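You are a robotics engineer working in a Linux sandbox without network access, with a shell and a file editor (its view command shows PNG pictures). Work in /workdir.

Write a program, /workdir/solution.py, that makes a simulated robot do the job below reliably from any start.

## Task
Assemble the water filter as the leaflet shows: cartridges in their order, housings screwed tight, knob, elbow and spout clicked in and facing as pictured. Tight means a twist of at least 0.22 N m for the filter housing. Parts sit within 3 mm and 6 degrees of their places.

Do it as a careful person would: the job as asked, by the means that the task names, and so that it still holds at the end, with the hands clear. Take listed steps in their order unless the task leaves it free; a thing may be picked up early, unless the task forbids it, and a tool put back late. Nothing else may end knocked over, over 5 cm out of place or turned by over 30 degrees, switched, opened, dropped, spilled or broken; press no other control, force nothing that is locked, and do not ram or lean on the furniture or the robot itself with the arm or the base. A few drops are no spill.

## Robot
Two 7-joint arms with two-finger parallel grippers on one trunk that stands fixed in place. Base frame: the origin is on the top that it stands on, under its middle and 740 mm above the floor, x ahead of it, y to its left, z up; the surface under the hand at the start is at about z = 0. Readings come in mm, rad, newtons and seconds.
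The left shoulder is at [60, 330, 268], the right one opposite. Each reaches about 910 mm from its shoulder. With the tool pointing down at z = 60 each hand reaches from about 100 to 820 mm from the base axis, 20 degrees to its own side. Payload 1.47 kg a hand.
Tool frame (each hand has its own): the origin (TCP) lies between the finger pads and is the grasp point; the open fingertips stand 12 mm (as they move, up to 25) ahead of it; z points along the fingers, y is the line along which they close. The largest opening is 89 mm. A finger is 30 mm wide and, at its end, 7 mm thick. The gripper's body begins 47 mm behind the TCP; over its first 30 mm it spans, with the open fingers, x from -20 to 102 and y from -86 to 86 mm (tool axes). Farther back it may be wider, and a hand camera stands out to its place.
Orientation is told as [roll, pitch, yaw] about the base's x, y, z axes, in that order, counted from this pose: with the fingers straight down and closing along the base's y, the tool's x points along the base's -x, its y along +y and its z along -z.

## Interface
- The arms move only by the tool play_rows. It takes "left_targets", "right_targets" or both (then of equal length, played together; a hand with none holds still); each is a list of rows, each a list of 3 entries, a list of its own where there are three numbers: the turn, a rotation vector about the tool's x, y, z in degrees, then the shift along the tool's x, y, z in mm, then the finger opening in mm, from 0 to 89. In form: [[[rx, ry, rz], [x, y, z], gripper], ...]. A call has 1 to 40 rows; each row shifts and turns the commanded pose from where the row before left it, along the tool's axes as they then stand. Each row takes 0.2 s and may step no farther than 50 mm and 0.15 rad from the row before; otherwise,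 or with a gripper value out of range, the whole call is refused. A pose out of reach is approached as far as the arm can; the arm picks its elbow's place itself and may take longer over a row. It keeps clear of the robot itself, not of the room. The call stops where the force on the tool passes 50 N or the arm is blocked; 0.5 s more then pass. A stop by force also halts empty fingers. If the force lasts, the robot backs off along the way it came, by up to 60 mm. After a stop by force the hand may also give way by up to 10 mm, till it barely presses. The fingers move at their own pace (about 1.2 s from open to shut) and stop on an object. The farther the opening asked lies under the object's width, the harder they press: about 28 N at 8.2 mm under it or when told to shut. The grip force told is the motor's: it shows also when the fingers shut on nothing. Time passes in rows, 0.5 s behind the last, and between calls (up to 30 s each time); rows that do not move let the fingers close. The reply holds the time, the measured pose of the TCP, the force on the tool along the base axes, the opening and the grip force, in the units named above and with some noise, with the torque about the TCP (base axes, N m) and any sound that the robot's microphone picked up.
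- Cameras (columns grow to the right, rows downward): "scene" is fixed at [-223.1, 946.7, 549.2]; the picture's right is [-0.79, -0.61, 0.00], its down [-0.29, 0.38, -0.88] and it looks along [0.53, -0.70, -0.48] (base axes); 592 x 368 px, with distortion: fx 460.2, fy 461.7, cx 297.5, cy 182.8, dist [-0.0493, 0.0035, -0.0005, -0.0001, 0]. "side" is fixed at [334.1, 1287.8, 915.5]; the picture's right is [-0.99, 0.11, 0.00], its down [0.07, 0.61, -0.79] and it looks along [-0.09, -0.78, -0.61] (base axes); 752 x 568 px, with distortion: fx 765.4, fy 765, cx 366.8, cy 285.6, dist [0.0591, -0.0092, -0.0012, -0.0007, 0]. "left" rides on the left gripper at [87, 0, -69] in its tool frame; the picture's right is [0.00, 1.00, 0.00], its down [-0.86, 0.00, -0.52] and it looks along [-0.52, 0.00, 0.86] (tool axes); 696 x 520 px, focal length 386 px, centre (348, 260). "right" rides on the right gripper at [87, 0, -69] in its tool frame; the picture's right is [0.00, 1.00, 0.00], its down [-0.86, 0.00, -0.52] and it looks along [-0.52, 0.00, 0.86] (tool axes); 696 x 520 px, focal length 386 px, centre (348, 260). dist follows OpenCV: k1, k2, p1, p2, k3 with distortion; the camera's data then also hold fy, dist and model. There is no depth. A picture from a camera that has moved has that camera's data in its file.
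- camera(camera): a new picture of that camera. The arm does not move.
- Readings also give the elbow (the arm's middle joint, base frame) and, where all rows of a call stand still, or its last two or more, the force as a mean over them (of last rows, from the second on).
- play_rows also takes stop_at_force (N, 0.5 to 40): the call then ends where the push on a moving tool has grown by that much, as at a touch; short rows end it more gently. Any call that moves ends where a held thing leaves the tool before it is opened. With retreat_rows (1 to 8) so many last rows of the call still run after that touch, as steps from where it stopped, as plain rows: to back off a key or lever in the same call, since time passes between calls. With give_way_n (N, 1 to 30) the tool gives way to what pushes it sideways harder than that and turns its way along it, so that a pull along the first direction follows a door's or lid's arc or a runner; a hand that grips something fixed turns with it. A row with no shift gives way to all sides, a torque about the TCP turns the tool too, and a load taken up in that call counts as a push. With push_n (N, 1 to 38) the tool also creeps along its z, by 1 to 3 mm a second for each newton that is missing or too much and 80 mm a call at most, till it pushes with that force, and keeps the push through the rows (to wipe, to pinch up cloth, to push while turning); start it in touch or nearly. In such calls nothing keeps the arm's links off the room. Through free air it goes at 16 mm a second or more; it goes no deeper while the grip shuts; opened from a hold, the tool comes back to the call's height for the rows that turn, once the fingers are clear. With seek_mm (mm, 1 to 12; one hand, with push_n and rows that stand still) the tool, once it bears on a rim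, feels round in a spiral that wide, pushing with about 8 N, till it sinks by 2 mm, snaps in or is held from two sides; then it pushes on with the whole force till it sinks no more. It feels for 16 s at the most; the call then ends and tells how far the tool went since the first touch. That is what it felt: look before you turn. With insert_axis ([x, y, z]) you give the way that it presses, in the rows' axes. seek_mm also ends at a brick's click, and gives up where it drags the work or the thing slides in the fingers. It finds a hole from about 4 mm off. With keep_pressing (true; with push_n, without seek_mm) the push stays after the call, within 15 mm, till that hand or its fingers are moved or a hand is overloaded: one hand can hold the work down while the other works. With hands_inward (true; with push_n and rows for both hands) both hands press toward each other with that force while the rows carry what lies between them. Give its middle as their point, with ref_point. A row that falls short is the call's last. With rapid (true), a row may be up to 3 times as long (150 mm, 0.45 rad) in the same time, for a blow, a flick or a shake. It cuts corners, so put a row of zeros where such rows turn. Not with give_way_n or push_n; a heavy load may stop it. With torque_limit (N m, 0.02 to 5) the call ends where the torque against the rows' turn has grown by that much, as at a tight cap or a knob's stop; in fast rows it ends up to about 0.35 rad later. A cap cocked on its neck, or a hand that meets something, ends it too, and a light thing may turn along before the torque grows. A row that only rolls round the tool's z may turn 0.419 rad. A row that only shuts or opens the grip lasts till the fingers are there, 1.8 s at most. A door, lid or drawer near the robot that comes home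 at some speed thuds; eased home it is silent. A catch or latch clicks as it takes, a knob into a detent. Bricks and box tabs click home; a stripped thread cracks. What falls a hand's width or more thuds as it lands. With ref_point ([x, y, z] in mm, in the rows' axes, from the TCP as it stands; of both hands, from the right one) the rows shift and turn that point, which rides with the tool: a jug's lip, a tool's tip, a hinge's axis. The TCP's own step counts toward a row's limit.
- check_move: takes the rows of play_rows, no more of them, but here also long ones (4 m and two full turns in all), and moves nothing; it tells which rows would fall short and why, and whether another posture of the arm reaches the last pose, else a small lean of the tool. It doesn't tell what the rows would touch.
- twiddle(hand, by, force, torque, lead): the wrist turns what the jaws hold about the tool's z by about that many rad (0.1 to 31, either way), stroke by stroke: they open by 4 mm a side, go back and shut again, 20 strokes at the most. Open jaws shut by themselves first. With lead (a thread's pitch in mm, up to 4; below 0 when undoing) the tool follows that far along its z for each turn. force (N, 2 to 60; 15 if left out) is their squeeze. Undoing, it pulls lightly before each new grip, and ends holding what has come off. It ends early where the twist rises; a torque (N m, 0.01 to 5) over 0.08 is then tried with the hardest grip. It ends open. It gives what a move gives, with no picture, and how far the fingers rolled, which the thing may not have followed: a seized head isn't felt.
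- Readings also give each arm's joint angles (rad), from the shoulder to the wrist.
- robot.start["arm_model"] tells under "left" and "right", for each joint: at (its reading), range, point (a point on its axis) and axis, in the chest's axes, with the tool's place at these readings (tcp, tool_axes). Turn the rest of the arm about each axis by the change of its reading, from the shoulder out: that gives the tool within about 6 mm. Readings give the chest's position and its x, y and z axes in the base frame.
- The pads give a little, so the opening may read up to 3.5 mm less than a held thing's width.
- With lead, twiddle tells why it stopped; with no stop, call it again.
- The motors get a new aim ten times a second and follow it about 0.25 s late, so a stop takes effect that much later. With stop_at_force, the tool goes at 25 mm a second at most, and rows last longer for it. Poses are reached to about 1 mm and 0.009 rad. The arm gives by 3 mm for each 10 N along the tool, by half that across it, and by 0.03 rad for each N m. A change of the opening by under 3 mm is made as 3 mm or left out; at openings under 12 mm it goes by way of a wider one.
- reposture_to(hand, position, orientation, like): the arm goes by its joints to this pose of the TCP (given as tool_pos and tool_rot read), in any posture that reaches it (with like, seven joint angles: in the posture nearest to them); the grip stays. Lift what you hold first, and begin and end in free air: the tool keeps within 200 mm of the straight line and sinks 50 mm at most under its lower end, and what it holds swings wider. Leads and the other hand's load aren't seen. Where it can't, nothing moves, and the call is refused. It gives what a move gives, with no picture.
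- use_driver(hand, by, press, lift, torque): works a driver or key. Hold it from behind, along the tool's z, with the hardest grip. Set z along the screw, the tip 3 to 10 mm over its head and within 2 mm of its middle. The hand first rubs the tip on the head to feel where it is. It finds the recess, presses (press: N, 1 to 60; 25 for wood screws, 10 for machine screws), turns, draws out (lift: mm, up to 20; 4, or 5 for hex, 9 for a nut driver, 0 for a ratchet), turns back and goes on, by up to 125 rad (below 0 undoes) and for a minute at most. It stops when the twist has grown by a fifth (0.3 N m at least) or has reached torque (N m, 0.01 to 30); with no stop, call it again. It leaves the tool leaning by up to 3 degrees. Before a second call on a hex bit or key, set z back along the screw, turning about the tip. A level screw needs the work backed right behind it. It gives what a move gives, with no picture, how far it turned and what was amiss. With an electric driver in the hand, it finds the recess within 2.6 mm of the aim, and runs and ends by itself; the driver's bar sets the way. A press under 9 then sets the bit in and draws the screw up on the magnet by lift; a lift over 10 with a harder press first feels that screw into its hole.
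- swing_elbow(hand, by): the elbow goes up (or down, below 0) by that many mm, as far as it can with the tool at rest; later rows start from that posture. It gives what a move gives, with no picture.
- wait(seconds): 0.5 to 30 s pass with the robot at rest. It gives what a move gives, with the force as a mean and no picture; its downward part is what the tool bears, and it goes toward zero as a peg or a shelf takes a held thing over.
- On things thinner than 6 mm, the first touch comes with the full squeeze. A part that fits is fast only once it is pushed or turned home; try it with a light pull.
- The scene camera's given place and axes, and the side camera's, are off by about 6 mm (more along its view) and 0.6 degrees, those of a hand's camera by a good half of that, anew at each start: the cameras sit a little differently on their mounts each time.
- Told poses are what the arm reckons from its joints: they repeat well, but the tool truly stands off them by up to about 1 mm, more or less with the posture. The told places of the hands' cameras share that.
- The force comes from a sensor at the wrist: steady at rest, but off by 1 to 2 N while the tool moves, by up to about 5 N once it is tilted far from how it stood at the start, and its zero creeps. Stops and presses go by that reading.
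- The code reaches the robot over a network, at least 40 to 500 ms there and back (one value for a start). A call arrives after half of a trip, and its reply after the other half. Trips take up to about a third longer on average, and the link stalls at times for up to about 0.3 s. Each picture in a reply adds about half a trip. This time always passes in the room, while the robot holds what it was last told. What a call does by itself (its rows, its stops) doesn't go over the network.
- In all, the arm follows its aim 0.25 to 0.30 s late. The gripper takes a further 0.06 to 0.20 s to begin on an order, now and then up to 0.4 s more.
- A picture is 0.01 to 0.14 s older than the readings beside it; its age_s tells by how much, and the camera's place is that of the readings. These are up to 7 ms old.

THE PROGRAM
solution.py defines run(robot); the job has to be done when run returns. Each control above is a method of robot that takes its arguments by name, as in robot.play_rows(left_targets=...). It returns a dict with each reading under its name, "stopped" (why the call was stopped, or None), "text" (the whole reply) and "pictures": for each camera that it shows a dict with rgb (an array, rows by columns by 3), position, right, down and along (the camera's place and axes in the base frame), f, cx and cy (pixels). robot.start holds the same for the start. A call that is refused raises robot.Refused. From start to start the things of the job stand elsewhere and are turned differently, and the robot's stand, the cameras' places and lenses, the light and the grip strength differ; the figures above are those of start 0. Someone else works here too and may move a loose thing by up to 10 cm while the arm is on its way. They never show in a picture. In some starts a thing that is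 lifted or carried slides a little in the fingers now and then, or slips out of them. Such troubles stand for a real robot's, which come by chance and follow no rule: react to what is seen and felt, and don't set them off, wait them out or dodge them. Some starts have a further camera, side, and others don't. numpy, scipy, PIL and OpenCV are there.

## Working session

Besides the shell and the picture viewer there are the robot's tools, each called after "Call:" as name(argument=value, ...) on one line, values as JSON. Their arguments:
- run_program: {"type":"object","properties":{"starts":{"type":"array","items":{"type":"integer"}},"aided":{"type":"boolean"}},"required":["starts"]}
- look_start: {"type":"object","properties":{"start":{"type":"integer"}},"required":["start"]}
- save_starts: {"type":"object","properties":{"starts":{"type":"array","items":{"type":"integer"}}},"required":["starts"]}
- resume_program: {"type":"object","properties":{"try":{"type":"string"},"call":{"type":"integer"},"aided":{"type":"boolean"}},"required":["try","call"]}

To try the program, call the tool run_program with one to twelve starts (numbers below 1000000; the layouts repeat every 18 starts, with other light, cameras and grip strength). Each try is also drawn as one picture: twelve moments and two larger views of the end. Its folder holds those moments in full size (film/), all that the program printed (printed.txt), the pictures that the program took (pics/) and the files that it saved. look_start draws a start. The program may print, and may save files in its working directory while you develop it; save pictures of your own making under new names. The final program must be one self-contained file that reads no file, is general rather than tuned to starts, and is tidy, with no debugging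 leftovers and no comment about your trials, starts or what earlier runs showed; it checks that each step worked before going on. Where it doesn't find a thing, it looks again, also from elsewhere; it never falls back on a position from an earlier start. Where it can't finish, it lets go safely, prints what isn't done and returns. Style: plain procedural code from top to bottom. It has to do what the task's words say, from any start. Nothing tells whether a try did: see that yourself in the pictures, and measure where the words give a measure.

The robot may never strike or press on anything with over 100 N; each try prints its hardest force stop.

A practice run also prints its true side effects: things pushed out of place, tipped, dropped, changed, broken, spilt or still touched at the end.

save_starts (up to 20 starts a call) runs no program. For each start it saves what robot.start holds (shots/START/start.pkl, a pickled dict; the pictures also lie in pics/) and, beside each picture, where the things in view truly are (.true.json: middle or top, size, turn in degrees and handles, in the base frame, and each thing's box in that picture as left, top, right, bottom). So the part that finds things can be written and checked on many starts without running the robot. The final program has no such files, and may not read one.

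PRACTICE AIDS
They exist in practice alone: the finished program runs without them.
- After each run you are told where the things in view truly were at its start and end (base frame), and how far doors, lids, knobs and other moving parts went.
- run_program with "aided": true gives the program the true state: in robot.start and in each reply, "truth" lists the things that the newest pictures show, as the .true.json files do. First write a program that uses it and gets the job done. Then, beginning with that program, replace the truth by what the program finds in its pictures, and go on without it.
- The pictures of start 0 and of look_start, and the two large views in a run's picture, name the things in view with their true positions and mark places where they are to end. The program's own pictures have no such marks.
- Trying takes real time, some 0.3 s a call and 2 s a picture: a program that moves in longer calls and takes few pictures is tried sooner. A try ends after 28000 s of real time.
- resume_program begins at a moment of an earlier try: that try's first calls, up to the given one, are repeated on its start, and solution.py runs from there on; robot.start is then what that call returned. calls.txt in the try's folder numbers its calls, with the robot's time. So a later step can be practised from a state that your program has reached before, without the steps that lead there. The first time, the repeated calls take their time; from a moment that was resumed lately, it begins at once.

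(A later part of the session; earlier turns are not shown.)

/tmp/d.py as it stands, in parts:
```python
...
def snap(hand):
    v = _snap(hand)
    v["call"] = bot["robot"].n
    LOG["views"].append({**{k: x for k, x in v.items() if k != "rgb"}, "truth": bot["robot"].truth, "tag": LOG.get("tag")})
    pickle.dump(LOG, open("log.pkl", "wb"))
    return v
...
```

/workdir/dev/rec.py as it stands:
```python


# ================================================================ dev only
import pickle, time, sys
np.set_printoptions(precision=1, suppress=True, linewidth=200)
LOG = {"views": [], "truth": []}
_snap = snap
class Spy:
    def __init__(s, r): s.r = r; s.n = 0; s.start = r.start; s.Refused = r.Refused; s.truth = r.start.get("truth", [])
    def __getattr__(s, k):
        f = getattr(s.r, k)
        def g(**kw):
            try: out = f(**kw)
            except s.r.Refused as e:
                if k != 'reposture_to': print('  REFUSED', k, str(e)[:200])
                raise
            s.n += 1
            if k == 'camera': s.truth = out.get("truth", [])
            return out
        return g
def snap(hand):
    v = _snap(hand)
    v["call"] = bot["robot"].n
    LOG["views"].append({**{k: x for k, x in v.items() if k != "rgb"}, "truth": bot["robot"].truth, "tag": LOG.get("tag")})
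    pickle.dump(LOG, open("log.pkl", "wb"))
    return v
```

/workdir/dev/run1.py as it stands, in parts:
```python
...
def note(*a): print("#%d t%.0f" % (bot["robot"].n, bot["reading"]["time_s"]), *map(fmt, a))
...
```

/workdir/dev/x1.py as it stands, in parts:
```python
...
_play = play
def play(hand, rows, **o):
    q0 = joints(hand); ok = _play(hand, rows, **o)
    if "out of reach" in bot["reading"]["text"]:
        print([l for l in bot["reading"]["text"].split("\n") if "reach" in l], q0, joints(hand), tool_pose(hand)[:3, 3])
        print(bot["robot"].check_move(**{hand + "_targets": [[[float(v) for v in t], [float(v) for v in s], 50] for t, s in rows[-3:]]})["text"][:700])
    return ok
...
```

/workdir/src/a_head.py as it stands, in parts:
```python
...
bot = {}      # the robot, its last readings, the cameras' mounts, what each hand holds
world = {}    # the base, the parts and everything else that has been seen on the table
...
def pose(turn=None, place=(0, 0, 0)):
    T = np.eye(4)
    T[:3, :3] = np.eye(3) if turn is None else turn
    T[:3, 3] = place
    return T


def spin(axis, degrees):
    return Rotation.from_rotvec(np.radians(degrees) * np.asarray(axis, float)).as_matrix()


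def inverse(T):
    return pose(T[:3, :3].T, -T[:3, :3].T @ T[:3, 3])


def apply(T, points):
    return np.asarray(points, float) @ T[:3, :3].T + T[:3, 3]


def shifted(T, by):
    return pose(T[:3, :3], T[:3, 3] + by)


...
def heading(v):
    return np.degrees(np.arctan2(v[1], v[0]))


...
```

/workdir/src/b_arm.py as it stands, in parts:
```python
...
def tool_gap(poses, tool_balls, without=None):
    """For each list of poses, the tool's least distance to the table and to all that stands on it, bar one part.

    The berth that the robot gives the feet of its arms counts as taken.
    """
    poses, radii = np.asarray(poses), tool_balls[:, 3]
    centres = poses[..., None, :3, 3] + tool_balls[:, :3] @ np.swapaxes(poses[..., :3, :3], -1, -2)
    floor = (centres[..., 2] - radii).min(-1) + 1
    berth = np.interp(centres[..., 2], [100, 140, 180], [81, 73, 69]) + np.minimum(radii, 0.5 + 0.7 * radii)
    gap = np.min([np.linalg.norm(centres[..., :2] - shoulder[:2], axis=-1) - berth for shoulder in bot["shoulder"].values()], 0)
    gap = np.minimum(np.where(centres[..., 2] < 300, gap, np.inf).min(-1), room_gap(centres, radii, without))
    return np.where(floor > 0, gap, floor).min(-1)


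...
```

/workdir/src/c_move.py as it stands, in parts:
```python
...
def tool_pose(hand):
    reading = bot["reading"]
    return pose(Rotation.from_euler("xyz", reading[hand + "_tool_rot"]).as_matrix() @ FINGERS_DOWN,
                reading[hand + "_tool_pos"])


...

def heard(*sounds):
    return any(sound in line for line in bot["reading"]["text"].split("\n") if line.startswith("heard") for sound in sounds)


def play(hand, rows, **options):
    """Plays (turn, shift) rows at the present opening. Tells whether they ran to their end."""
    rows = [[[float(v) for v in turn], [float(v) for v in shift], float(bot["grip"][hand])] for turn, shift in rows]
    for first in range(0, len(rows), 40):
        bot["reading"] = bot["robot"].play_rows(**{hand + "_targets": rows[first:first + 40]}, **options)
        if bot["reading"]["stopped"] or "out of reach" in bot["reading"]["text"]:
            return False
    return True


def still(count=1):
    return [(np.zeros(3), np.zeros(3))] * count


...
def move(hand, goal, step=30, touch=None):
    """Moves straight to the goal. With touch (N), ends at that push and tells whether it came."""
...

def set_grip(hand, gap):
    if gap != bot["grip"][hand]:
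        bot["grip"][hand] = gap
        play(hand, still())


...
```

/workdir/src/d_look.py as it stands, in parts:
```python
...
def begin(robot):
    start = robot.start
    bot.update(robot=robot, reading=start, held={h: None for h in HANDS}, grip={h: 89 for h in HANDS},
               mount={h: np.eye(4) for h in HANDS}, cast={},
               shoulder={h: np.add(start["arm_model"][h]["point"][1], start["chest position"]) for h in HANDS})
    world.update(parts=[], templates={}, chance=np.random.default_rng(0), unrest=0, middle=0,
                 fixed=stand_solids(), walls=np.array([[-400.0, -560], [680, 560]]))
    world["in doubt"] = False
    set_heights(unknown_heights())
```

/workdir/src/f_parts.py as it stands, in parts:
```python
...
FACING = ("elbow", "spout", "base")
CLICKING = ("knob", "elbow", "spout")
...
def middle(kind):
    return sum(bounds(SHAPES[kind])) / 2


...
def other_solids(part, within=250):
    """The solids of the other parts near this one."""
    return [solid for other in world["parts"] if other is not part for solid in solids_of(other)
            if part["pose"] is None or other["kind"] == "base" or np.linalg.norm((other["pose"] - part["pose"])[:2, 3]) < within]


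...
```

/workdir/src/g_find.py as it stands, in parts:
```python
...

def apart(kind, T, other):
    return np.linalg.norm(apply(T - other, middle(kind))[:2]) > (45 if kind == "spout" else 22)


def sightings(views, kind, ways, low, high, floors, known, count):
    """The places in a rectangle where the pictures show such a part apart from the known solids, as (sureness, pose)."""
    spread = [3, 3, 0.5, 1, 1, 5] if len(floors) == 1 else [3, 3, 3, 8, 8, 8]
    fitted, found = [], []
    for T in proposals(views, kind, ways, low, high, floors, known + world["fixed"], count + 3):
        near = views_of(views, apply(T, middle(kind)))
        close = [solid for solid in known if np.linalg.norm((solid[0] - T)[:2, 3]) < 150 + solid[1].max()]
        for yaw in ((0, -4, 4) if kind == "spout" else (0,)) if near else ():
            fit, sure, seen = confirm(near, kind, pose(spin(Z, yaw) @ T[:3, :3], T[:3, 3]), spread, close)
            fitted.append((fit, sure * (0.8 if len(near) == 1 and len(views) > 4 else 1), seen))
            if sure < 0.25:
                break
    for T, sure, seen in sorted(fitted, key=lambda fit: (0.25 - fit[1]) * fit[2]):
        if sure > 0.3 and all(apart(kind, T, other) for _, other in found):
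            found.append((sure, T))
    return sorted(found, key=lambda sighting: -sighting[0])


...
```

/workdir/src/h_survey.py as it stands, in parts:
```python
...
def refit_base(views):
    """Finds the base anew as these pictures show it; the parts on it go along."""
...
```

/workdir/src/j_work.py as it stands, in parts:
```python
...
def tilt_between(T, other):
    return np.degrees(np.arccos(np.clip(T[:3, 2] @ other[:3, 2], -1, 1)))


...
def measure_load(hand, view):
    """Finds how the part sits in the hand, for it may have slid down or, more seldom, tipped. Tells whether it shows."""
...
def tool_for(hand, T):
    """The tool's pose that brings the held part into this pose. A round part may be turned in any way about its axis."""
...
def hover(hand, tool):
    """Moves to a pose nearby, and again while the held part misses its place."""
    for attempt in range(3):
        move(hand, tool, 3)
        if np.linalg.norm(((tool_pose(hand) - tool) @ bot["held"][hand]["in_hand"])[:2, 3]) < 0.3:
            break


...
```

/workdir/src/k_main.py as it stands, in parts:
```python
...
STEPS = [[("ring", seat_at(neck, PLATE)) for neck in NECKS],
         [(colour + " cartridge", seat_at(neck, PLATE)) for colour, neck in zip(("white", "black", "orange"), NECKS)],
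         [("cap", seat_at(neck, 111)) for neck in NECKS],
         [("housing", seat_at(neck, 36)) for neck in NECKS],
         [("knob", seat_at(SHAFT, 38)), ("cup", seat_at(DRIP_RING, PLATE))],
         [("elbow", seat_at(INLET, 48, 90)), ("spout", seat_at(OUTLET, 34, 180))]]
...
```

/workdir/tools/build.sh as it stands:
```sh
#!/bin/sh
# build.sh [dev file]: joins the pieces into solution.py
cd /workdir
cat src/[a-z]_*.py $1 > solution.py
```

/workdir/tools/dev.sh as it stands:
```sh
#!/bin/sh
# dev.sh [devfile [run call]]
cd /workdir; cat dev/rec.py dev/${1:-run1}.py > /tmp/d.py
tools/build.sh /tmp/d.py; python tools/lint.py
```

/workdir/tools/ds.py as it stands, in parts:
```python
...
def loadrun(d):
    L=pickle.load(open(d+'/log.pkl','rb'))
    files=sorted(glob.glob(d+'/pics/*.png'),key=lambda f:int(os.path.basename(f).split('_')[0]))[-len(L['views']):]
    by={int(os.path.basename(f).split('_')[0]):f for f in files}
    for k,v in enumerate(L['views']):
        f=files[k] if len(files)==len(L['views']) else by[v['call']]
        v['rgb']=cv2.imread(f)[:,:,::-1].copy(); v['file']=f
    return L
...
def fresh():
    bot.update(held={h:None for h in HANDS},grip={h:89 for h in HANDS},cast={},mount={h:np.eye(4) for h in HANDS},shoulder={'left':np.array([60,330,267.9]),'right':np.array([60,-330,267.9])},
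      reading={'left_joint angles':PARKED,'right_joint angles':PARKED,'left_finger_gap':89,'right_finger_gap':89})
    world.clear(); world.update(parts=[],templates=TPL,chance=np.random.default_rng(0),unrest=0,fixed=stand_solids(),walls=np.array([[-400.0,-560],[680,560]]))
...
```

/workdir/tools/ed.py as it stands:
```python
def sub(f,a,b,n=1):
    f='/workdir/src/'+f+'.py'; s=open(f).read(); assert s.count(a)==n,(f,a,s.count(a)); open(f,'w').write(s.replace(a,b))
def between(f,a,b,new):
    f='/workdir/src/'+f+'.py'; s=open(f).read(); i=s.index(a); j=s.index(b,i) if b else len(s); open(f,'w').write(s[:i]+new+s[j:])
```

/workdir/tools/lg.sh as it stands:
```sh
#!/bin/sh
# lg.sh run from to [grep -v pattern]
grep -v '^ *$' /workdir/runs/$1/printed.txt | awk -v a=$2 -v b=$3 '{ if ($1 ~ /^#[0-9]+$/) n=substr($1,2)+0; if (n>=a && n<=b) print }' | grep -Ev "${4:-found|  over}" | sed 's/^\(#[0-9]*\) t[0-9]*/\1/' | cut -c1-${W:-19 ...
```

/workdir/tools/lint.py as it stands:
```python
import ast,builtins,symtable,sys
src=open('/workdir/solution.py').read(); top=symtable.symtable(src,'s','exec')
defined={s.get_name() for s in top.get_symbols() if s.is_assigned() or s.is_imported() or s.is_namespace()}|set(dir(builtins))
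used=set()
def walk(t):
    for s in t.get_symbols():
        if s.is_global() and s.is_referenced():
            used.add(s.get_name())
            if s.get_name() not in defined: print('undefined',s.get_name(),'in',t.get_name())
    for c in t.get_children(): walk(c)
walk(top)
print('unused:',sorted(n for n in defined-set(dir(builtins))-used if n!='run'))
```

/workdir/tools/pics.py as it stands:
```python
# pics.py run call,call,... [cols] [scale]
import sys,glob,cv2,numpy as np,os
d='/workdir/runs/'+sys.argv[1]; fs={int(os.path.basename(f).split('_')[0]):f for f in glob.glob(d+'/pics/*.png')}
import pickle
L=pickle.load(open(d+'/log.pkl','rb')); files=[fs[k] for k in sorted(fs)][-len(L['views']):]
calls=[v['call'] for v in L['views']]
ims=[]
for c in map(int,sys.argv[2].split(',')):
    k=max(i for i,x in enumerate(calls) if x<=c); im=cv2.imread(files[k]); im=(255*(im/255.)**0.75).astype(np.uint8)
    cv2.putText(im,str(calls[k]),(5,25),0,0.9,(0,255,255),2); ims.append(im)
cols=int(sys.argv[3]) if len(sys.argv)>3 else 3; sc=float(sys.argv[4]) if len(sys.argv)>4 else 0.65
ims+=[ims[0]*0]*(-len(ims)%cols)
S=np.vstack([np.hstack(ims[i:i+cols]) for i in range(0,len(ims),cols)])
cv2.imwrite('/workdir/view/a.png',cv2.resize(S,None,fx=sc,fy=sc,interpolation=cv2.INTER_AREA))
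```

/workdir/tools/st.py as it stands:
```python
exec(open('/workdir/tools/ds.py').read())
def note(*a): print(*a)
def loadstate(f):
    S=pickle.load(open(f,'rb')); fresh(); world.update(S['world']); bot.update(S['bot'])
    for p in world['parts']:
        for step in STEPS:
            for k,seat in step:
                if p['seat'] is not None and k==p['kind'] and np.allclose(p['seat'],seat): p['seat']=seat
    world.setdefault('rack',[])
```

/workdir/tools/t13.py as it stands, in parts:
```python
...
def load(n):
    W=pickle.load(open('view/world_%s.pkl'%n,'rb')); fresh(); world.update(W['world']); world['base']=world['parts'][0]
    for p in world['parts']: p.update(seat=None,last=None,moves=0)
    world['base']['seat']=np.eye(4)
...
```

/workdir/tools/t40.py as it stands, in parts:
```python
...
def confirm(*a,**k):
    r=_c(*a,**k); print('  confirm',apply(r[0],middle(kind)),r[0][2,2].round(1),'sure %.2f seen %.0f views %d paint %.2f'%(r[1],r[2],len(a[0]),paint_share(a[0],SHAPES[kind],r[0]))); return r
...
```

```bash
cd /workdir && cat > dev/x5.py <<'E'
exec(open('/workdir/dev/run1.py').read())
del STEPS[:4]
_feel_in = feel_in
def said(): return " | ".join(l[:60] for l in bot["reading"]["text"].split("\n") if l.startswith(("heard", "stopped"))).split("hand):")[-1]
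def sink(hand, force, rows=4, **options):
    play(hand, still(rows), push_n=force, insert_axis=(-tool_pose(hand)[2, :3]).tolist(), **options)
rng = np.random.default_rng(1)
def feel_in(hand, tool, height, slack):
    part = bot["held"][hand]
    if part["kind"] not in CLICKING: return _feel_in(hand, tool, height, slack)
    b0 = world["base"]["pose"].copy()
    def at(): return (tool_pose(hand) - tool)[:3, 3]
    def F(): return np.array(bot["reading"][hand + "_ft_force"])
    for k, r in enumerate((1.5, 1, 1.5, 0)):
        off = spin(Z, rng.uniform(0, 360)) @ X * r
        hover(hand, shifted(tool, off + height * Z))
        move(hand, shifted(tool, off - 10 * Z), 1.2, touch=3)
        log = ["try", part["kind"], r, at()]
        if at()[2] > slack:
            t0 = bot["reading"]["time_s"]
            sink(hand, 7, 6, **({"give_way_n": 2} if k % 2 else {})); log += ["push" + "G" * (k % 2), at(), F(), said()]
        if at()[2] > slack:
            t0 = bot["reading"]["time_s"]
            sink(hand, 7, seek_mm=3); log += ["seek", at(), F(), "%.0fs" % (bot["reading"]["time_s"] - t0), said()]
        note(*log)
        if k == 3 or heard("snap"): break
        if move(hand, pose(tool_pose(hand)[:3, :3], [*tool_pose(hand)[:2, 3], tool[2, 3] + height]), 1.5, touch=8): note("stuck"); break
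        T = tool @ part["in_hand"]
        view = snap(hand); measure_load(hand, view); refit_base([view])
        if np.linalg.norm(world["base"]["pose"] - b0) > 1.2: note("   base", (world["base"]["pose"] - b0)[:3, 3])
        tool = tool_for(hand, world["base"]["pose"] @ inverse(b0) @ T); b0 = world["base"]["pose"].copy()
    return at()[2] < slack or _feel_in(hand, tool, height, slack)
def click_in(hand, tool):
    part = bot["held"][hand]
    for force in (13, 16, 19, 23):
        sink(hand, force, 4, give_way_n=3)
        note("  press", force, (tool_pose(hand) - tool)[:3, 3], np.array(bot["reading"][hand + "_ft_force"]), tilt_between(tool_pose(hand), tool), said())
        if heard("snap", "click"): break
    if part["kind"] in FACING:
        move(hand, tool, 1)
        axis = (tool @ part["in_hand"])[:3, 3]; R = tool[:3, :3]
        for s in (1, -1):
            play(hand, [(R.T @ (s * 1.5 * Z), np.zeros(3))] * 12, ref_point=apply(inverse(tool_pose(hand)), axis).tolist(), torque_limit=0.25)
            tq = np.array(bot["reading"][hand + "_wrist_torque"]); w = said(); snap(hand)
            note("turned", heading((tool_pose(hand)[:3, :3] @ R.T)[:, 0]), "%.3f" % tq[2], w, [(t["name"][-5:], t["yaw"]) for t in bot["robot"].truth if t["name"][-4:] in ("base", part["kind"][-4:])])
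E
tools/dev.sh x5 | tail -1
```

```text
unused: ['Spy', 'sys', 'time']
```

Call:
run_program(starts=[76,78,82,75], aided=true)

```text
start 76: the program ran to its end; ended at 592 s after 314 calls; force stops 0; side effects: none; picture: runs/035_start76/film.png
truly, at the start (base frame, mm): filter base middle [271.0, -71.0, 29.0], turned -93.0 degrees; sealing ring middle [210.0, 187.0, 13.0], turned 93.0 degrees; sediment cartridge middle [497.0, 265.0, 43.0], turned -51.0 degrees; cartridge cap middle [385.0, 281.0, 6.0], turned 173.0 degrees; sealing ring middle [292.0, 192.0, 13.0], turned 93.0 degrees; carbon cartridge middle [146.0, 44.0, 43.0], turned 162.0 degrees; cartridge cap middle [463.0, 168.0, 6.0], turned -142.0 degrees; sealing ring middle [375.0, 197.0, 13.0], turned 93.0 degrees; mineral cartridge middle [127.0, 134.0, 43.0], turned -131.0 degrees; cartridge cap middle [261.0, -334.0, 6.0], turned -40.0 degrees; drip cup middle [137.0, -77.0, 10.0], turned -127.0 degrees; filter housing middle [40.0, -209.0, 26.0], turned 34.0 degrees; filter housing middle [423.0, -94.0, 26.0], turned -25.0 degrees; filter housing middle [349.0, -350.0, 26.0], turned 91.0 degrees; filter spout middle [288.0, -453.0, 88.0], turned -94.0 degrees; inlet elbow middle [421.0, -244.0, 8.0], turned -36.0 degrees
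truly, at the end (base frame, mm): filter base middle [271.0, -71.0, 29.0], turned -93.0 degrees; sealing ring middle [210.0, 187.0, 13.0], turned 93.0 degrees; sediment cartridge middle [497.0, 265.0, 43.0], turned -51.0 degrees; cartridge cap middle [385.0, 281.0, 6.0], turned 173.0 degrees; sealing ring middle [292.0, 192.0, 13.0], turned 93.0 degrees; carbon cartridge middle [146.0, 44.0, 43.0], turned 162.0 degrees; cartridge cap middle [463.0, 168.0, 6.0], turned -142.0 degrees; sealing ring middle [375.0, 197.0, 13.0], turned 93.0 degrees; mineral cartridge middle [127.0, 134.0, 43.0], turned -131.0 degrees; cartridge cap middle [261.0, -334.0, 6.0], turned -40.0 degrees; drip cup middle [236.0, -207.0, 42.0], turned -132.0 degrees; filter housing middle [40.0, -209.0, 26.0], turned 34.0 degrees; filter housing middle [423.0, -94.0, 26.0], turned -25.0 degrees; filter housing middle [349.0, -350.0, 26.0], turned 91.0 degrees; filter spout middle [313.0, -184.0, 113.0], turned 154.0 degrees; inlet elbow middle [247.0, 91.0, 54.0], turned -72.0 degrees

start 78: the program ran to its end; ended at 595 s after 300 calls; force stops 0; side effects: none; picture: runs/035_start78/film.png
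truly, at the start (base frame, mm): filter base middle [322.0, 6.0, 29.0], turned -93.0 degrees; sealing ring middle [156.0, 374.0, 13.0], turned 84.0 degrees; sediment cartridge middle [40.0, 162.0, 43.0], turned -22.0 degrees; cartridge cap middle [429.0, 325.0, 6.0], turned 21.0 degrees; sealing ring middle [238.0, 365.0, 13.0], turned 84.0 degrees; carbon cartridge middle [401.0, 460.0, 43.0], turned 155.0 degrees; cartridge cap middle [195.0, 230.0, 6.0], turned 51.0 degrees; sealing ring middle [321.0, 356.0, 13.0], turned 84.0 degrees; mineral cartridge middle [468.0, 175.0, 43.0], turned 99.0 degrees; cartridge cap middle [485.0, 60.0, 6.0], turned 27.0 degrees; drip cup middle [101.0, -70.0, 10.0], turned 43.0 degrees; filter housing middle [539.0, -237.0, 26.0], turned 88.0 degrees; filter housing middle [170.0, 104.0, 26.0], turned -98.0 degrees; filter housing middle [480.0, -49.0, 26.0], turned -86.0 degrees; filter spout middle [359.0, -281.0, 88.0], turned -98.0 degrees; inlet elbow middle [181.0, -88.0, 8.0], turned -26.0 degrees
truly, at the end (base frame, mm): filter base middle [321.0, 6.0, 29.0], turned -93.0 degrees; sealing ring middle [156.0, 374.0, 13.0], turned 84.0 degrees; sediment cartridge middle [40.0, 162.0, 43.0], turned -22.0 degrees; cartridge cap middle [429.0, 325.0, 6.0], turned 21.0 degrees; sealing ring middle [238.0, 365.0, 13.0], turned 84.0 degrees; carbon cartridge middle [401.0, 460.0, 43.0], turned 155.0 degrees; cartridge cap middle [195.0, 230.0, 6.0], turned 51.0 degrees; sealing ring middle [321.0, 356.0, 13.0], turned 84.0 degrees; mineral cartridge middle [468.0, 175.0, 43.0], turned 99.0 degrees; cartridge cap middle [485.0, 60.0, 6.0], turned 27.0 degrees; drip cup middle [286.0, -131.0, 42.0], turned 26.0 degrees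; filter housing middle [539.0, -237.0, 26.0], turned 88.0 degrees; filter housing middle [170.0, 104.0, 26.0], turned -98.0 degrees; filter housing middle [480.0, -49.0, 26.0], turned -86.0 degrees; filter spout middle [320.0, -132.0, 113.0], turned -94.0 degrees; inlet elbow middle [302.0, 167.0, 54.0], turned -112.0 degrees

start 82: the program ran to its end; ended at 416 s after 222 calls; force stops 0; side effects: none; picture: runs/035_start82/film.png
truly, at the start (base frame, mm): filter base middle [312.0, 169.0, 29.0], turned -92.0 degrees; sealing ring middle [281.0, 432.0, 13.0], turned 74.0 degrees; sediment cartridge middle [533.0, 526.0, 43.0], turned -157.0 degrees; cartridge cap middle [458.0, 226.0, 6.0], turned -105.0 degrees; sealing ring middle [361.0, 410.0, 13.0], turned 74.0 degrees; carbon cartridge middle [159.0, 344.0, 43.0], turned -61.0 degrees; cartridge cap middle [116.0, 167.0, 6.0], turned 21.0 degrees; sealing ring middle [441.0, 387.0, 13.0], turned 74.0 degrees; mineral cartridge middle [190.0, 412.0, 43.0], turned 135.0 degrees; cartridge cap middle [151.0, 51.0, 6.0], turned 0.0 degrees; drip cup middle [483.0, -120.0, 10.0], turned 12.0 degrees; filter housing middle [431.0, 86.0, 26.0], turned 76.0 degrees; filter housing middle [572.0, -178.0, 26.0], turned -108.0 degrees; filter housing middle [147.0, -134.0, 26.0], turned 20.0 degrees; filter spout middle [373.0, -177.0, 88.0], turned -90.0 degrees; inlet elbow middle [152.0, 44.0, 19.0], turned -162.0 degrees
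truly, at the end (base frame, mm): filter base middle [312.0, 169.0, 29.0], turned -92.0 degrees; sealing ring middle [281.0, 432.0, 13.0], turned 74.0 degrees; sediment cartridge middle [533.0, 526.0, 43.0], turned -157.0 degrees; cartridge cap middle [458.0, 226.0, 6.0], turned -105.0 degrees; sealing ring middle [361.0, 410.0, 13.0], turned 74.0 degrees; carbon cartridge middle [159.0, 344.0, 43.0], turned -61.0 degrees; cartridge cap middle [116.0, 167.0, 6.0], turned 21.0 degrees; sealing ring middle [441.0, 387.0, 13.0], turned 74.0 degrees; mineral cartridge middle [190.0, 412.0, 43.0], turned 135.0 degrees; cartridge cap middle [150.0, 50.0, 6.0], turned 0.0 degrees; drip cup middle [280.0, 32.0, 42.0], turned 25.0 degrees; filter housing middle [431.0, 86.0, 26.0], turned 76.0 degrees; filter housing middle [572.0, -178.0, 26.0], turned -108.0 degrees; filter housing middle [147.0, -134.0, 26.0], turned 20.0 degrees; filter spout middle [373.0, -177.0, 88.0], turned -90.0 degrees; inlet elbow middle [182.0, 64.0, 13.0], turned 180.0 degrees

start 75: the program ran to its end; ended at 595 s after 313 calls; force stops 0; side effects: none; picture: runs/035_start75/film.png
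truly, at the start (base frame, mm): filter base middle [308.0, 50.0, 29.0], turned -93.0 degrees; sealing ring middle [286.0, 349.0, 13.0], turned 100.0 degrees; sediment cartridge middle [191.0, 109.0, 43.0], turned 131.0 degrees; cartridge cap middle [466.0, 277.0, 6.0], turned 158.0 degrees; sealing ring middle [368.0, 364.0, 13.0], turned 100.0 degrees; carbon cartridge middle [570.0, 323.0, 43.0], turned 116.0 degrees; cartridge cap middle [148.0, 219.0, 6.0], turned -50.0 degrees; sealing ring middle [450.0, 378.0, 13.0], turned 100.0 degrees; mineral cartridge middle [190.0, 371.0, 43.0], turned -171.0 degrees; cartridge cap middle [169.0, 5.0, 6.0], turned 105.0 degrees; drip cup middle [196.0, -85.0, 10.0], turned 101.0 degrees; filter housing middle [311.0, -200.0, 26.0], turned -44.0 degrees; filter housing middle [496.0, -269.0, 26.0], turned -79.0 degrees; filter housing middle [468.0, -41.0, 26.0], turned 47.0 degrees; filter spout middle [300.0, -313.0, 88.0], turned -93.0 degrees; inlet elbow middle [380.0, -162.0, 8.0], turned -103.0 degrees
truly, at the end (base frame, mm): filter base middle [307.0, 50.0, 29.0], turned -93.0 degrees; sealing ring middle [286.0, 349.0, 13.0], turned 100.0 degrees; sediment cartridge middle [191.0, 109.0, 43.0], turned 131.0 degrees; cartridge cap middle [466.0, 277.0, 6.0], turned 158.0 degrees; sealing ring middle [368.0, 364.0, 13.0], turned 100.0 degrees; carbon cartridge middle [570.0, 323.0, 43.0], turned 116.0 degrees; cartridge cap middle [148.0, 219.0, 6.0], turned -50.0 degrees; sealing ring middle [450.0, 378.0, 13.0], turned 100.0 degrees; mineral cartridge middle [190.0, 371.0, 43.0], turned -171.0 degrees; cartridge cap middle [169.0, 5.0, 6.0], turned 105.0 degrees; drip cup middle [271.0, -86.0, 42.0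], turned 8.0 degrees; filter housing middle [245.0, -218.0, 26.0], turned 115.0 degrees; filter housing middle [496.0, -269.0, 26.0], turned -79.0 degrees; filter housing middle [468.0, -41.0, 26.0], turned 47.0 degrees; filter spout middle [305.0, -88.0, 113.0], turned -95.0 degrees; inlet elbow middle [290.0, 212.0, 54.0], turned -116.0 degrees
```

```bash
cd /workdir; for s in 76 78 82 75; do echo "=== $s"; W=165 tools/lg.sh 035_start$s 0 2000 "found|  over|aim|look_again|grip|in hand|calib|cup|felt 0|seated" | sed 's/ it sank and bears again.*/ sank/; s/ stopped in row . (.... *hand)//; s/\(lean [0-9>]*\).*/\1/; s/^#//'; done
```

```text
=== 76
74 == MOVE knob right seat 2.08 lean 0>0
97 try knob 1.50 [-0.5 0.1 6.9] push [-0.5 0.3 -0.6] [3.9 0.6 1.5] 
98 stuck
99   press 13 [0.0 0.9 -3.3] [-0.4 -3.3 13.3] 0.23 
100   press 16 [0.2 0.9 -3.4] [-0.8 -2.4 15.1] 0.29 
101   press 19 [0.3 0.2 -4.5] [-1.4 -3.4 17.2] 0.29 heard: snap
134 == MOVE elbow right socket 21.11 lean 15>75
156 try elbow 1.50 [1.1 -0.0 6.9] push [1.1 -0.1 0.2] [-2.0 -1.7 8.3] 
163 try elbow 1 [0.6 1.0 11.3] pushG [-0.0 0.4 2.0] [-0.3 -0.3 -0.4] 
171 try elbow 1.50 [1.4 -0.3 11.6] push [0.5 0.3 5.9] [-2.7 1.5 1.7]  seek [-1.4 -5.5 -1.7] [-3.3 0.2 8.1] 18s 
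the right hand was stopped: stopped in row 9 (right hand): the held thing left the tool; the commanded pose is now the measured one
the elbow slipped out of the right hand
190 == MOVE elbow left seat 4.55 lean 0>0
the elbow has moved
194 == MOVE elbow left seat 4.06 lean 0>0
214 try elbow 1.50 [-0.2 1.1 10.2] push [0.0 0.5 -0.8] [0.3 -2.0 3.4] 
221 try elbow 1 [-0.1 0.0 6.7] pushG [0.4 -0.6 -1.0] [-0.8 0.0 7.0] 
227 try elbow 1.50 [0.5 -0.6 -0.8]
233 try elbow 0 [0.4 -0.5 -0.9]
234   press 13 [0.4 0.6 -1.8] [-0.2 1.7 8.3] 0.41 heard: snap
237 turned 18.10 -0.030 heard: pop [(' base', -93.0), ('elbow', -55.0)]
239 turned 0.17 0.010  [(' base', -93.0), ('elbow', -72.0)]
245 == MOVE spout right socket 6.98 lean 45>45
271 try spout 1.50 [-2.1 -0.2 12.8] push [-1.7 0.5 8.0] [1.5 3.1 0.5]  seek [0.0 0.9 -0.1] [-1.8 3.1 7.8] 18s 
279 try spout 1 [0.7 0.1 11.5] pushG [0.7 0.2 4.4] [-1.1 0.1 -0.1]  seek [2.3 -2.3 -1.3] [-2.4 3.4 6.7] 18s 
285 try spout 1.50 [0.5 -0.8 2.5]
292 try spout 0 [0.5 0.2 13.5] pushG [0.2 -0.2 3.1] [-0.2 -0.7 -0.3]  seek [1.9 1.0 1.5] [-5.5 -2.2 8.5] 17s 
296 == MOVE spout right seat 2.14 lean 0>0
the fingers met something on their way to the spout
302 == MOVE spout right seat 2.64 lean 0>0
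the fingers met something on their way to the spout
307 == MOVE spout right seat 3.78 lean 0>0
the fingers met something on their way to the spout
Not in place: spout
313 END
=== 78
72 == MOVE knob right seat 2.48 lean 0>0
92 try knob 1.50 [-0.5 0.3 6.8] push [-0.3 0.2 -0.4] [3.5 0.5 0.9] 
93 stuck
97   press 13 [0.0 0.7 -1.0] [-0.4 -0.8 10.0] 0.44 
98   press 16 [0.0 0.8 -1.3] [-2.4 -3.2 16.2] 0.41 
99   press 19 [-0.5 0.8 -2.9] [-2.8 -1.8 17.8] 0.54 heard: snap
132 == MOVE elbow right socket 16.18 lean 15>75
154 try elbow 1.50 [0.7 0.3 4.9] push [1.0 0.6 -2.6] [-1.3 -0.3 7.3] 
161 try elbow 1 [1.0 0.7 7.0] pushG [1.2 0.9 -2.7] [0.3 -2.1 7.0] 
167 try elbow 1.50 [0.8 0.3 -1.9]
171 try elbow 0 [0.6 -0.1 -1.9]
175 == MOVE elbow left seat 3.22 lean 0>0
199 try elbow 1.50 [-0.8 0.2 10.1] push [-1.1 0.4 1.7] [2.5 -0.5 1.0] 
207 try elbow 1 [0.5 -1.1 12.0] pushG [0.6 -1.0 11.9] [-1.4 0.8 9.2]  seek [-1.8 -0.5 -0.6] [-0.2 0.7 1.7] 6s  sank
213 try elbow 1.50 [-0.6 0.7 -0.9]
218 try elbow 0 [0.1 0.5 9.4] pushG [-0.0 0.2 -1.1] [-3.7 2.5 10.0] 
219   press 13 [0.0 0.1 -0.1] [-2.6 1.7 11.9] 0.16 
220   press 16 [-0.3 0.4 -1.2] [-3.1 0.1 13.9] 0.36 heard: snap
223 turned 0.97 0.010  the torque grew by the amount  [(' base', -93.0), ('elbow', -94.0)]
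225 turned -17.13 0.020  [(' base', -93.0), ('elbow', -112.0)]
231 == MOVE spout right seat 0.74 lean 0>0
255 try spout 1.50 [2.2 0.1 12.9] push [2.9 0.2 12.7] [-1.4 -1.2 7.5]  seek [6.0 -0.2 11.6] [-1.5 0.2 5.1] 17s 
261 try spout 1 [0.3 -0.6 1.7]
267 try spout 1.50 [-1.2 -0.8 1.6]
273 try spout 0 [0.4 0.2 -9.7]
274   press 13 [1.9 1.2 -9.9] [-1.5 -0.9 14.1] 0.29 
275   press 16 [-0.6 -0.1 -11.6] [-3.5 -1.4 12.2] 0.37 heard: snap
278 turned 17.71 0.010 heard: pop [(' base', -93.0), ('spout', -75.0)]
280 turned -0.23 0.000  [(' base', -93.0), ('spout', -93.0)]
The water filter is assembled.
300 END
=== 82
80 == MOVE knob right seat 2.12 lean 0>0
101 try knob 1.50 [-0.8 -0.2 7.0] push [-0.4 0.6 -0.5] [-0.2 -1.5 7.4] 
108 try knob 1 [0.5 -0.3 6.8] pushG [0.8 0.2 -0.9] [-2.1 -0.7 7.6] 
116 try knob 1.50 [0.9 0.8 7.6] push [0.9 1.0 7.5] [-1.6 -3.7 6.5]  seek [0.1 -0.3 -0.3] [-0.6 -0.2 1.9] 3s  sank
122 try knob 0 [-0.2 -0.1 -0.7]
123   press 13 [0.2 0.4 -0.3] [-1.1 -3.1 12.2] 0.35 
124   press 16 [0.2 0.3 -0.3] [-0.3 -2.0 14.3] 0.47 
125   press 19 [0.2 -0.2 -1.1] [-0.7 -2.3 17.6] 0.51 heard: snap
157 == MOVE elbow left socket 16.64 lean 15>75
the elbow has moved
165 == MOVE elbow right table 17.41 lean 0>0
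the elbow has moved
173 == MOVE elbow left table 24.96 lean 32>30
188 put down elbow [0.1 -0.8 11.0]
192 == MOVE elbow left socket 16.51 lean 15>75
the elbow has moved
198 == MOVE elbow left socket 20.33 lean 15>75
the fingers did not close on the elbow
208 == MOVE elbow left socket 18.89 lean 15>75
the fingers did not close on the elbow
Not in place: elbow, spout
222 END
=== 75
72 == MOVE knob right seat 2.18 lean 0>0
93 try knob 1.50 [-0.4 0.0 4.2] push [0.1 0.6 -0.4] [0.5 0.4 4.1] 
100 try knob 1 [0.8 -0.7 7.7] pushG [0.3 -0.3 1.3] [-0.3 3.0 0.3] 
106 try knob 1.50 [1.1 1.0 8.3] push [1.2 1.3 8.2] [-1.8 -3.0 7.6]  seek [0.4 -0.5 -0.4] [0.0 0.4 0.6] 3s  sank
112 try knob 0 [-0.0 -0.2 -0.7]
113   press 13 [0.0 0.6 -1.2] [-1.5 -0.3 10.8] 0.18 heard: snap
145 == MOVE elbow right table 15.51 lean 15>15
160 put down elbow [0.7 -1.4 0.7]
164 == MOVE elbow left socket 10.49 lean 15>75
191 try elbow 1.50 [0.1 0.5 10.7] push [-0.2 0.5 4.7] [-1.4 1.3 0.8]  seek [-0.1 -0.5 0.9] [-1.2 4.7 1.3] 10s  sank
198 try elbow 1 [-0.7 -0.2 10.4] pushG [-0.4 0.3 1.0] [-1.5 4.8 -0.2] 
204 try elbow 1.50 [0.7 -1.2 12.2] push [0.3 -0.4 10.6] [-3.8 8.7 6.1]  seek [-0.4 0.2 0.8] [-2.6 5.0 1.5] 3s  sank
209 try elbow 0 [0.0 0.1 -0.4]
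213 == MOVE elbow left seat 3.25 lean 0>0
233 try elbow 1.50 [-1.3 -0.6 10.6] push [-0.4 -0.6 5.8] [3.6 2.5 -0.2]  seek [1.3 -0.6 -1.8] [-5.8 10.0 10.5] 18s 
234 stuck
235   press 13 [0.2 0.6 -1.7] [-1.1 1.3 8.9] 0.26 heard: snap
238 turned 0.86 0.010  the torque grew by the amount  [(' base', -93.0), ('elbow', -98.0)]
240 turned -17.02 0.010  [(' base', -93.0), ('elbow', -115.0)]
246 == MOVE spout right seat 3.40 lean 0>0
269 try spout 1.50 [1.8 0.7 6.8] push [2.4 1.3 6.7] [-1.5 -0.3 6.2]  seek [3.3 -0.8 5.7] [1.3 0.9 5.6] 17s 
274 try spout 1 [0.8 -1.3 2.7] pushG [1.2 -0.5 -7.0] [-1.8 -0.1 8.2] 
280 try spout 1.50 [-0.9 -0.1 -10.2]
286 try spout 0 [-0.3 0.4 -11.3]
287   press 13 [0.4 0.2 -13.1] [-6.3 -2.2 12.6] 0.41 heard: snap
290 turned 18.12 -0.010 heard: pop [(' base', -93.0), ('spout', -75.0)]
292 turned 0.22 -0.010  [(' base', -93.0), ('spout', -93.0)]
The water filter is assembled.
313 END
```

```bash
cd /workdir && W=165 tools/lg.sh 035_start76 245 313 "found|  over|aim|try"; python tools/pics.py 035_start76 252,262,299,305 4 0.5; python - <<'E'
import pickle,numpy as np
L=pickle.load(open('/workdir/runs/035_start76/log.pkl','rb'))
for v in L['views']:
    if v['call']>245: print(v['call'],v['tool'][:3,3].round(1),v['tool'][:3,2].round(2),v['tool'][:3,1].round(2),[(t['centre'],t['yaw'],t['tilt']) for t in v['truth'] if 'spout' in t['name']])
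E
```

```text
#245 seated? elbow 1 0.56 [0.0 0.4 -0.8] 0.36 -0.30
#245 == MOVE spout right socket 6.98 lean 45>45 [287.6 -452.0 87.5] -> [299.1 -211.3 35.5]
#249 look_again spout 0.64 [0.4 -0.2 0.0] 0.46
#253 grip spout 9.90 [0.1 0.2 -0.6]
#260 in hand spout 0.62 0.62 [0.5 0.0 0.7] [0.1 -0.9 0.0]
#263 in hand spout 0.63 0.63 [0.4 0.1 0.3] [-0.5 -0.7 0.0]
#273 in hand spout 0.60 0.60 [0.2 0.1 -0.5] [0.4 -0.4 0.0]
#281 in hand spout 0.40 0.60 [-0.2 0.1 3.0] [-0.2 -2.1 0.0]
#287 in hand spout 0.72 0.72 [-0.0 0.1 0.1] [0.3 0.1 0.0]
#296 == MOVE spout right seat 2.14 lean 0>0 [325.4 -198.1 112.7] -> [298.9 -211.3 35.0]
#299 look_again spout 0.61 [-0.7 0.6 0.0] 0.16
the fingers met something on their way to the spout
#302 == MOVE spout right seat 2.64 lean 0>0 [324.7 -197.5 112.7] -> [298.9 -211.3 35.0]
#304 look_again spout 0.66 [-0.1 0.8 -0.0] 0.22
the fingers met something on their way to the spout
#307 == MOVE spout right seat 3.78 lean 0>0 [324.6 -196.7 112.7] -> [298.9 -211.3 35.0]
#309 look_again spout 0.65 [-0.1 -0.3 -0.0] 0.13
the fingers met something on their way to the spout
Not in place: spout
#313 END
249 [ 322.6 -382.2  206.3] [-0.06 -0.7  -0.71] [ 1.   -0.08  0.  ] [([288.0, -453.0, 88.0], -94.0, 0)]
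260 [ 305.6 -224.5  210.2] [-0.32  0.63 -0.71] [-0.89 -0.45 -0.  ] [([325.0, -197.0, 199.0], 119.0, 1)]
263 [ 306.1 -225.7  149.7] [-0.31  0.62 -0.72] [-0.9  -0.44 -0.  ] [([326.0, -199.0, 139.0], 118.0, 1)]
273 [ 306.8 -224.5  139.2] [-0.31  0.61 -0.73] [-0.89 -0.45  0.01] [([324.0, -194.0, 128.0], 127.0, 1)]
281 [ 308.8 -228.6  140.4] [-0.3   0.61 -0.73] [-0.9  -0.45  0.  ] [([322.0, -194.0, 131.0], 139.0, 4)]
287 [ 307.2 -225.6  139. ] [-0.29  0.58 -0.76] [-0.89 -0.45  0.  ] [([320.0, -191.0, 128.0], 140.0, 2)]
299 [ 306.5 -207.7  302.8] [ 0.  0. -1.] [ 0.45 -0.89 -0.  ] [([313.0, -184.0, 113.0], 153.0, 0)]
304 [ 305.  -206.1  302.4] [ 0. -0. -1.] [-0.45  0.89 -0.  ] [([313.0, -184.0, 113.0], 153.0, 0)]
309 [ 306.1 -206.6  302.9] [ 0.  0. -1.] [-0.47  0.88  0.  ] [([313.0, -184.0, 113.0], 154.0, 0)]
```

View /workdir/view/a.png

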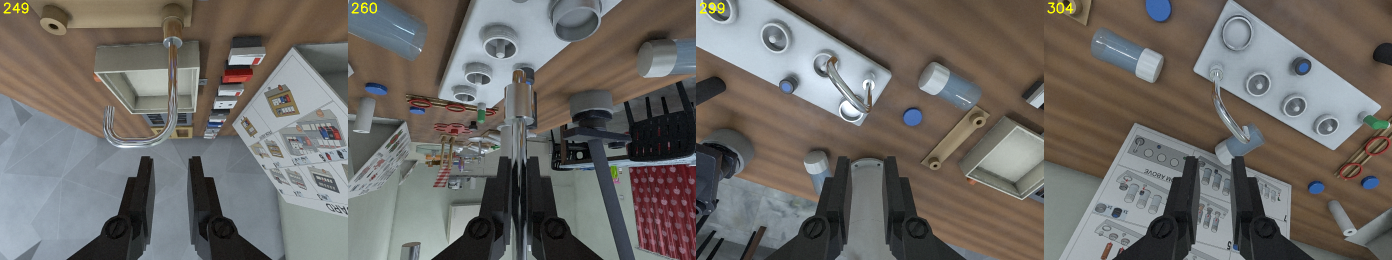

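```bash
cd /workdir && python - <<'E'
exec(open('tools/ed.py').read())
# sounds
between('c_move','def heard','def play','')
sub('c_move','''        if bot["reading"]["stopped"] or "out of reach"''','''        sounds = " ".join(line for line in bot["reading"]["text"].split("\\n") if line.startswith("heard"))
        bot["clicked"] = bot["clicked"] or "snap" in sounds or "click" in sounds
        if bot["reading"]["stopped"] or "out of reach"''')
sub('d_look','cast={},','cast={}, clicked=False,')
sub('c_move','def set_grip','''def push_down(hand, force, rows, **options):
    play(hand, still(rows), push_n=force, insert_axis=(-tool_pose(hand)[2, :3]).tolist(), **options)


def set_grip''')
# berth
sub('b_arm','np.interp(centres[..., 2], [100, 140, 180], [81, 73, 69])','np.interp(centres[..., 2], [0, 15, 35, 55, 100, 140, 180], [66, 71, 78, 81, 81, 73, 69])')
# proposals
sub('g_find','known + world["fixed"], count + 3)','known + world["fixed"], count + (12 if len(floors) == 1 else 5))')
sub('g_find','def apart(','''def confirm_facing(views, kind, T, spread, others):
    """The same for a part that, if it stands in a socket, may also have turned about its axis."""
    yaws = range(0, 360, 8) if kind in FACING and T[2, 2] > 0.9 else [0]
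    fits = [confirm(views, kind, T @ pose(spin(Z, yaw)), spread, others) for yaw in yaws]
    return max(fits, key=lambda fit: (fit[1] - 0.25 + 0.04 * (fit is fits[0])) * np.sqrt(fit[2]))


def apart(''')
E
cat > tools/t48.py <<'E'
exec(open('/workdir/tools/st.py').read())
import re
fresh(); rng=np.random.default_rng(0)
for d in sorted(glob.glob('/workdir/runs/03[345]*'))[int(sys.argv[1])::2]:
    L=loadrun(d); V={v['call']:v for v in L['views']}
    sts=sorted(glob.glob(d+'/state_*.pkl'),key=lambda f:int(f.split('_')[-1][:-4]))
    for m in re.finditer(r'^#(\d+) t\d+ (look_again|seated\?) (spout|elbow) (?!4)',open(d+'/printed.txt').read(),re.M):
        n,kind=int(m.group(1)),m.group(3); v=V[n]
        loadstate([f for f in sts if int(f.split('_')[-1][:-4])<=n][-1])
        t=[t for t in v['truth'] if kind in t['name']]
        if not t or t[0]['tilt']>8: continue
        t=t[0]; R=spin(Z,t['yaw']+{'elbow':180,'spout':270}[kind]); T=pose(R,np.array(t['centre'])-R@middle(kind)-(R@[0,0,2.5] if 0 else 0))
        part=[p for p in world['parts'] if p['kind']==kind][0]; part['pose']=T; out=[]
        for yaw in (0,20,-35,100):
            F,s,k=confirm_facing([v],kind,T@pose(spin(Z,yaw)),[3,3,.5,.7,.7,5],other_solids(part))
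            out.append('%4.0f/%.2f/%d'%(heading(R.T@F[:3,0]),s,k))
        print(d[-11:],n,m.group(2)[:4],kind,*out,flush=True)
E
time (python tools/t48.py 0 > /tmp/o0 & python tools/t48.py 1 >/tmp/o1; wait); cat /tmp/o0 /tmp/o1 | sort -k4,4 | cut -c2-
```

```text
33_start73 630 look elbow   -1/0.78/159   -0/0.79/159   -0/0.79/159   -0/0.79/159
33_start73 676 seat elbow    0/0.73/162    1/0.75/162    1/0.75/162    1/0.75/162
33_start75 639 look elbow    0/0.76/157   -0/0.78/157   -0/0.78/157   -0/0.78/157
33_start75 674 seat elbow   -0/0.78/162    0/0.78/162   -0/0.78/162    0/0.78/162
33_start76 755 look elbow    0/0.74/158    1/0.75/159    1/0.75/159    1/0.75/159
33_start76 822 seat elbow    0/0.76/161   -0/0.76/161   -1/0.78/161   -0/0.76/161
33_start78 836 look elbow    0/0.68/159    0/0.71/159    0/0.69/159    0/0.71/159
33_start78 903 seat elbow    0/0.67/167   -0/0.68/167    0/0.69/167   -0/0.68/167
33_start81 586 look elbow   -0/0.62/162   -0/0.64/162   -0/0.64/162   -0/0.64/162
33_start81 626 seat elbow   -0/0.67/171   -1/0.72/171   -1/0.71/171   -1/0.72/171
33_start82 797 look elbow    0/0.88/134   -0/0.87/134   -0/0.88/134   -0/0.87/134
33_start82 823 seat elbow    1/0.85/136    1/0.82/136    1/0.83/136    1/0.82/136
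33_start89 610 look elbow   -0/0.75/155   -0/0.73/156   -0/0.74/156   -0/0.73/156
33_start89 649 seat elbow   -0/0.70/167   -1/0.71/167   -1/0.71/167   -1/0.71/167
34_start76 662 look elbow    1/0.79/161    0/0.79/161    0/0.79/161    0/0.79/161
34_start76 738 seat elbow   -0/0.74/163    0/0.75/163    0/0.77/163    0/0.75/163
35_start75 216 look elbow    0/0.67/133   -1/0.64/132   -1/0.64/132   -1/0.64/132
35_start75 246 seat elbow    1/0.70/136    3/0.72/144    4/0.74/150    3/0.72/144
35_start76 194 look elbow   -1/0.84/149   -1/0.85/149   -1/0.85/149   -1/0.85/149
35_start76 196 look elbow   -0/0.86/147   -1/0.86/147   -1/0.86/147   -1/0.86/147
35_start76 245 seat elbow   -1/0.82/147   -1/0.82/147   -1/0.82/147   -1/0.82/147
35_start78 181 look elbow   -0/0.82/136   -1/0.85/136   -1/0.85/136   -1/0.85/136
35_start78 231 seat elbow    1/0.89/132    2/0.92/131    0/0.90/133    2/0.92/131
33_start73 679 look spout   -0/0.84/155   -3/0.81/161   -0/0.82/154   -3/0.81/161
33_start73 706 seat spout    0/0.76/146    1/0.80/145    0/0.77/150    1/0.80/145
33_start75 677 look spout    0/0.86/157    3/0.82/166   -1/0.88/155    3/0.82/166
33_start75 701 seat spout    0/0.83/147    1/0.88/147    0/0.87/148    1/0.88/147
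33_start76 1015 look spout    0/0.76/113    0/0.74/113   -4/0.64/111    0/0.74/113
33_start76 1039 seat spout   -1/0.78/96  -29/0.58/164   12/0.58/154  -29/0.58/164
33_start76 825 look spout  -41/0.63/233  -37/0.65/231  -34/0.64/231  -37/0.65/231
33_start76 827 look spout   -1/0.72/227   -2/0.68/230  126/0.67/221   -2/0.68/230
33_start76 985 look spout    0/0.80/96    5/0.59/96   -0/0.80/96    5/0.59/96
33_start78 906 look spout   -1/0.75/161   -5/0.66/155   -1/0.75/161   -5/0.66/155
33_start78 930 seat spout   -1/0.57/159   -1/0.58/159   -1/0.58/159   -1/0.58/159
33_start81 632 look spout   -0/0.83/165    0/0.86/158    7/0.80/166    0/0.86/158
33_start81 660 seat spout    1/0.76/157   12/0.70/157    1/0.76/157   12/0.70/157
33_start82 827 look spout    0/0.78/94   11/0.65/121   78/0.56/174   11/0.65/121
33_start82 851 seat spout -165/0.70/155 -165/0.70/156 -165/0.71/155 -165/0.70/156
33_start89 652 look spout    1/0.79/156   -3/0.76/165   -1/0.73/158   -3/0.76/165
33_start89 676 seat spout    1/0.58/153   -0/0.69/142   -0/0.70/142   -0/0.69/142
34_start76 742 look spout  -16/0.66/233  -11/0.67/231  -32/0.64/231  -11/0.67/231
34_start76 773 look spout   -0/0.75/154    3/0.74/156    6/0.73/155    3/0.74/156
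34_start76 778 look spout    0/0.80/155    3/0.71/156    7/0.79/157    3/0.71/156
34_start76 783 look spout   -0/0.75/165    1/0.72/165   -0/0.76/165    1/0.72/165
34_start76 788 look spout   -0/0.77/154    2/0.69/156    6/0.68/155    2/0.69/156
34_start76 793 look spout    0/0.72/156    0/0.72/156    7/0.73/157    0/0.72/156
35_start75 250 look spout   -0/0.83/156    0/0.84/155    3/0.85/161    0/0.84/155
35_start75 298 seat spout    1/0.85/146    1/0.86/146    1/0.83/146    1/0.86/146
35_start76 249 look spout  -23/0.65/260  -34/0.64/260  -34/0.64/260  -34/0.64/260
35_start76 299 look spout    0/0.79/156    2/0.73/157    2/0.75/157    2/0.73/157
35_start76 304 look spout    1/0.86/154    1/0.88/154    1/0.89/154    1/0.88/154
35_start76 309 look spout   -0/0.84/154   -0/0.84/154   -0/0.84/153   -0/0.84/154
35_start78 235 look spout   -1/0.72/155   -3/0.68/161   -3/0.68/161   -3/0.68/161
35_start78 286 seat spout    1/0.66/148   -2/0.63/143    1/0.64/147   -2/0.63/143
real	3m35.838s
user	5m58.929s
sys	0m1.651s
```

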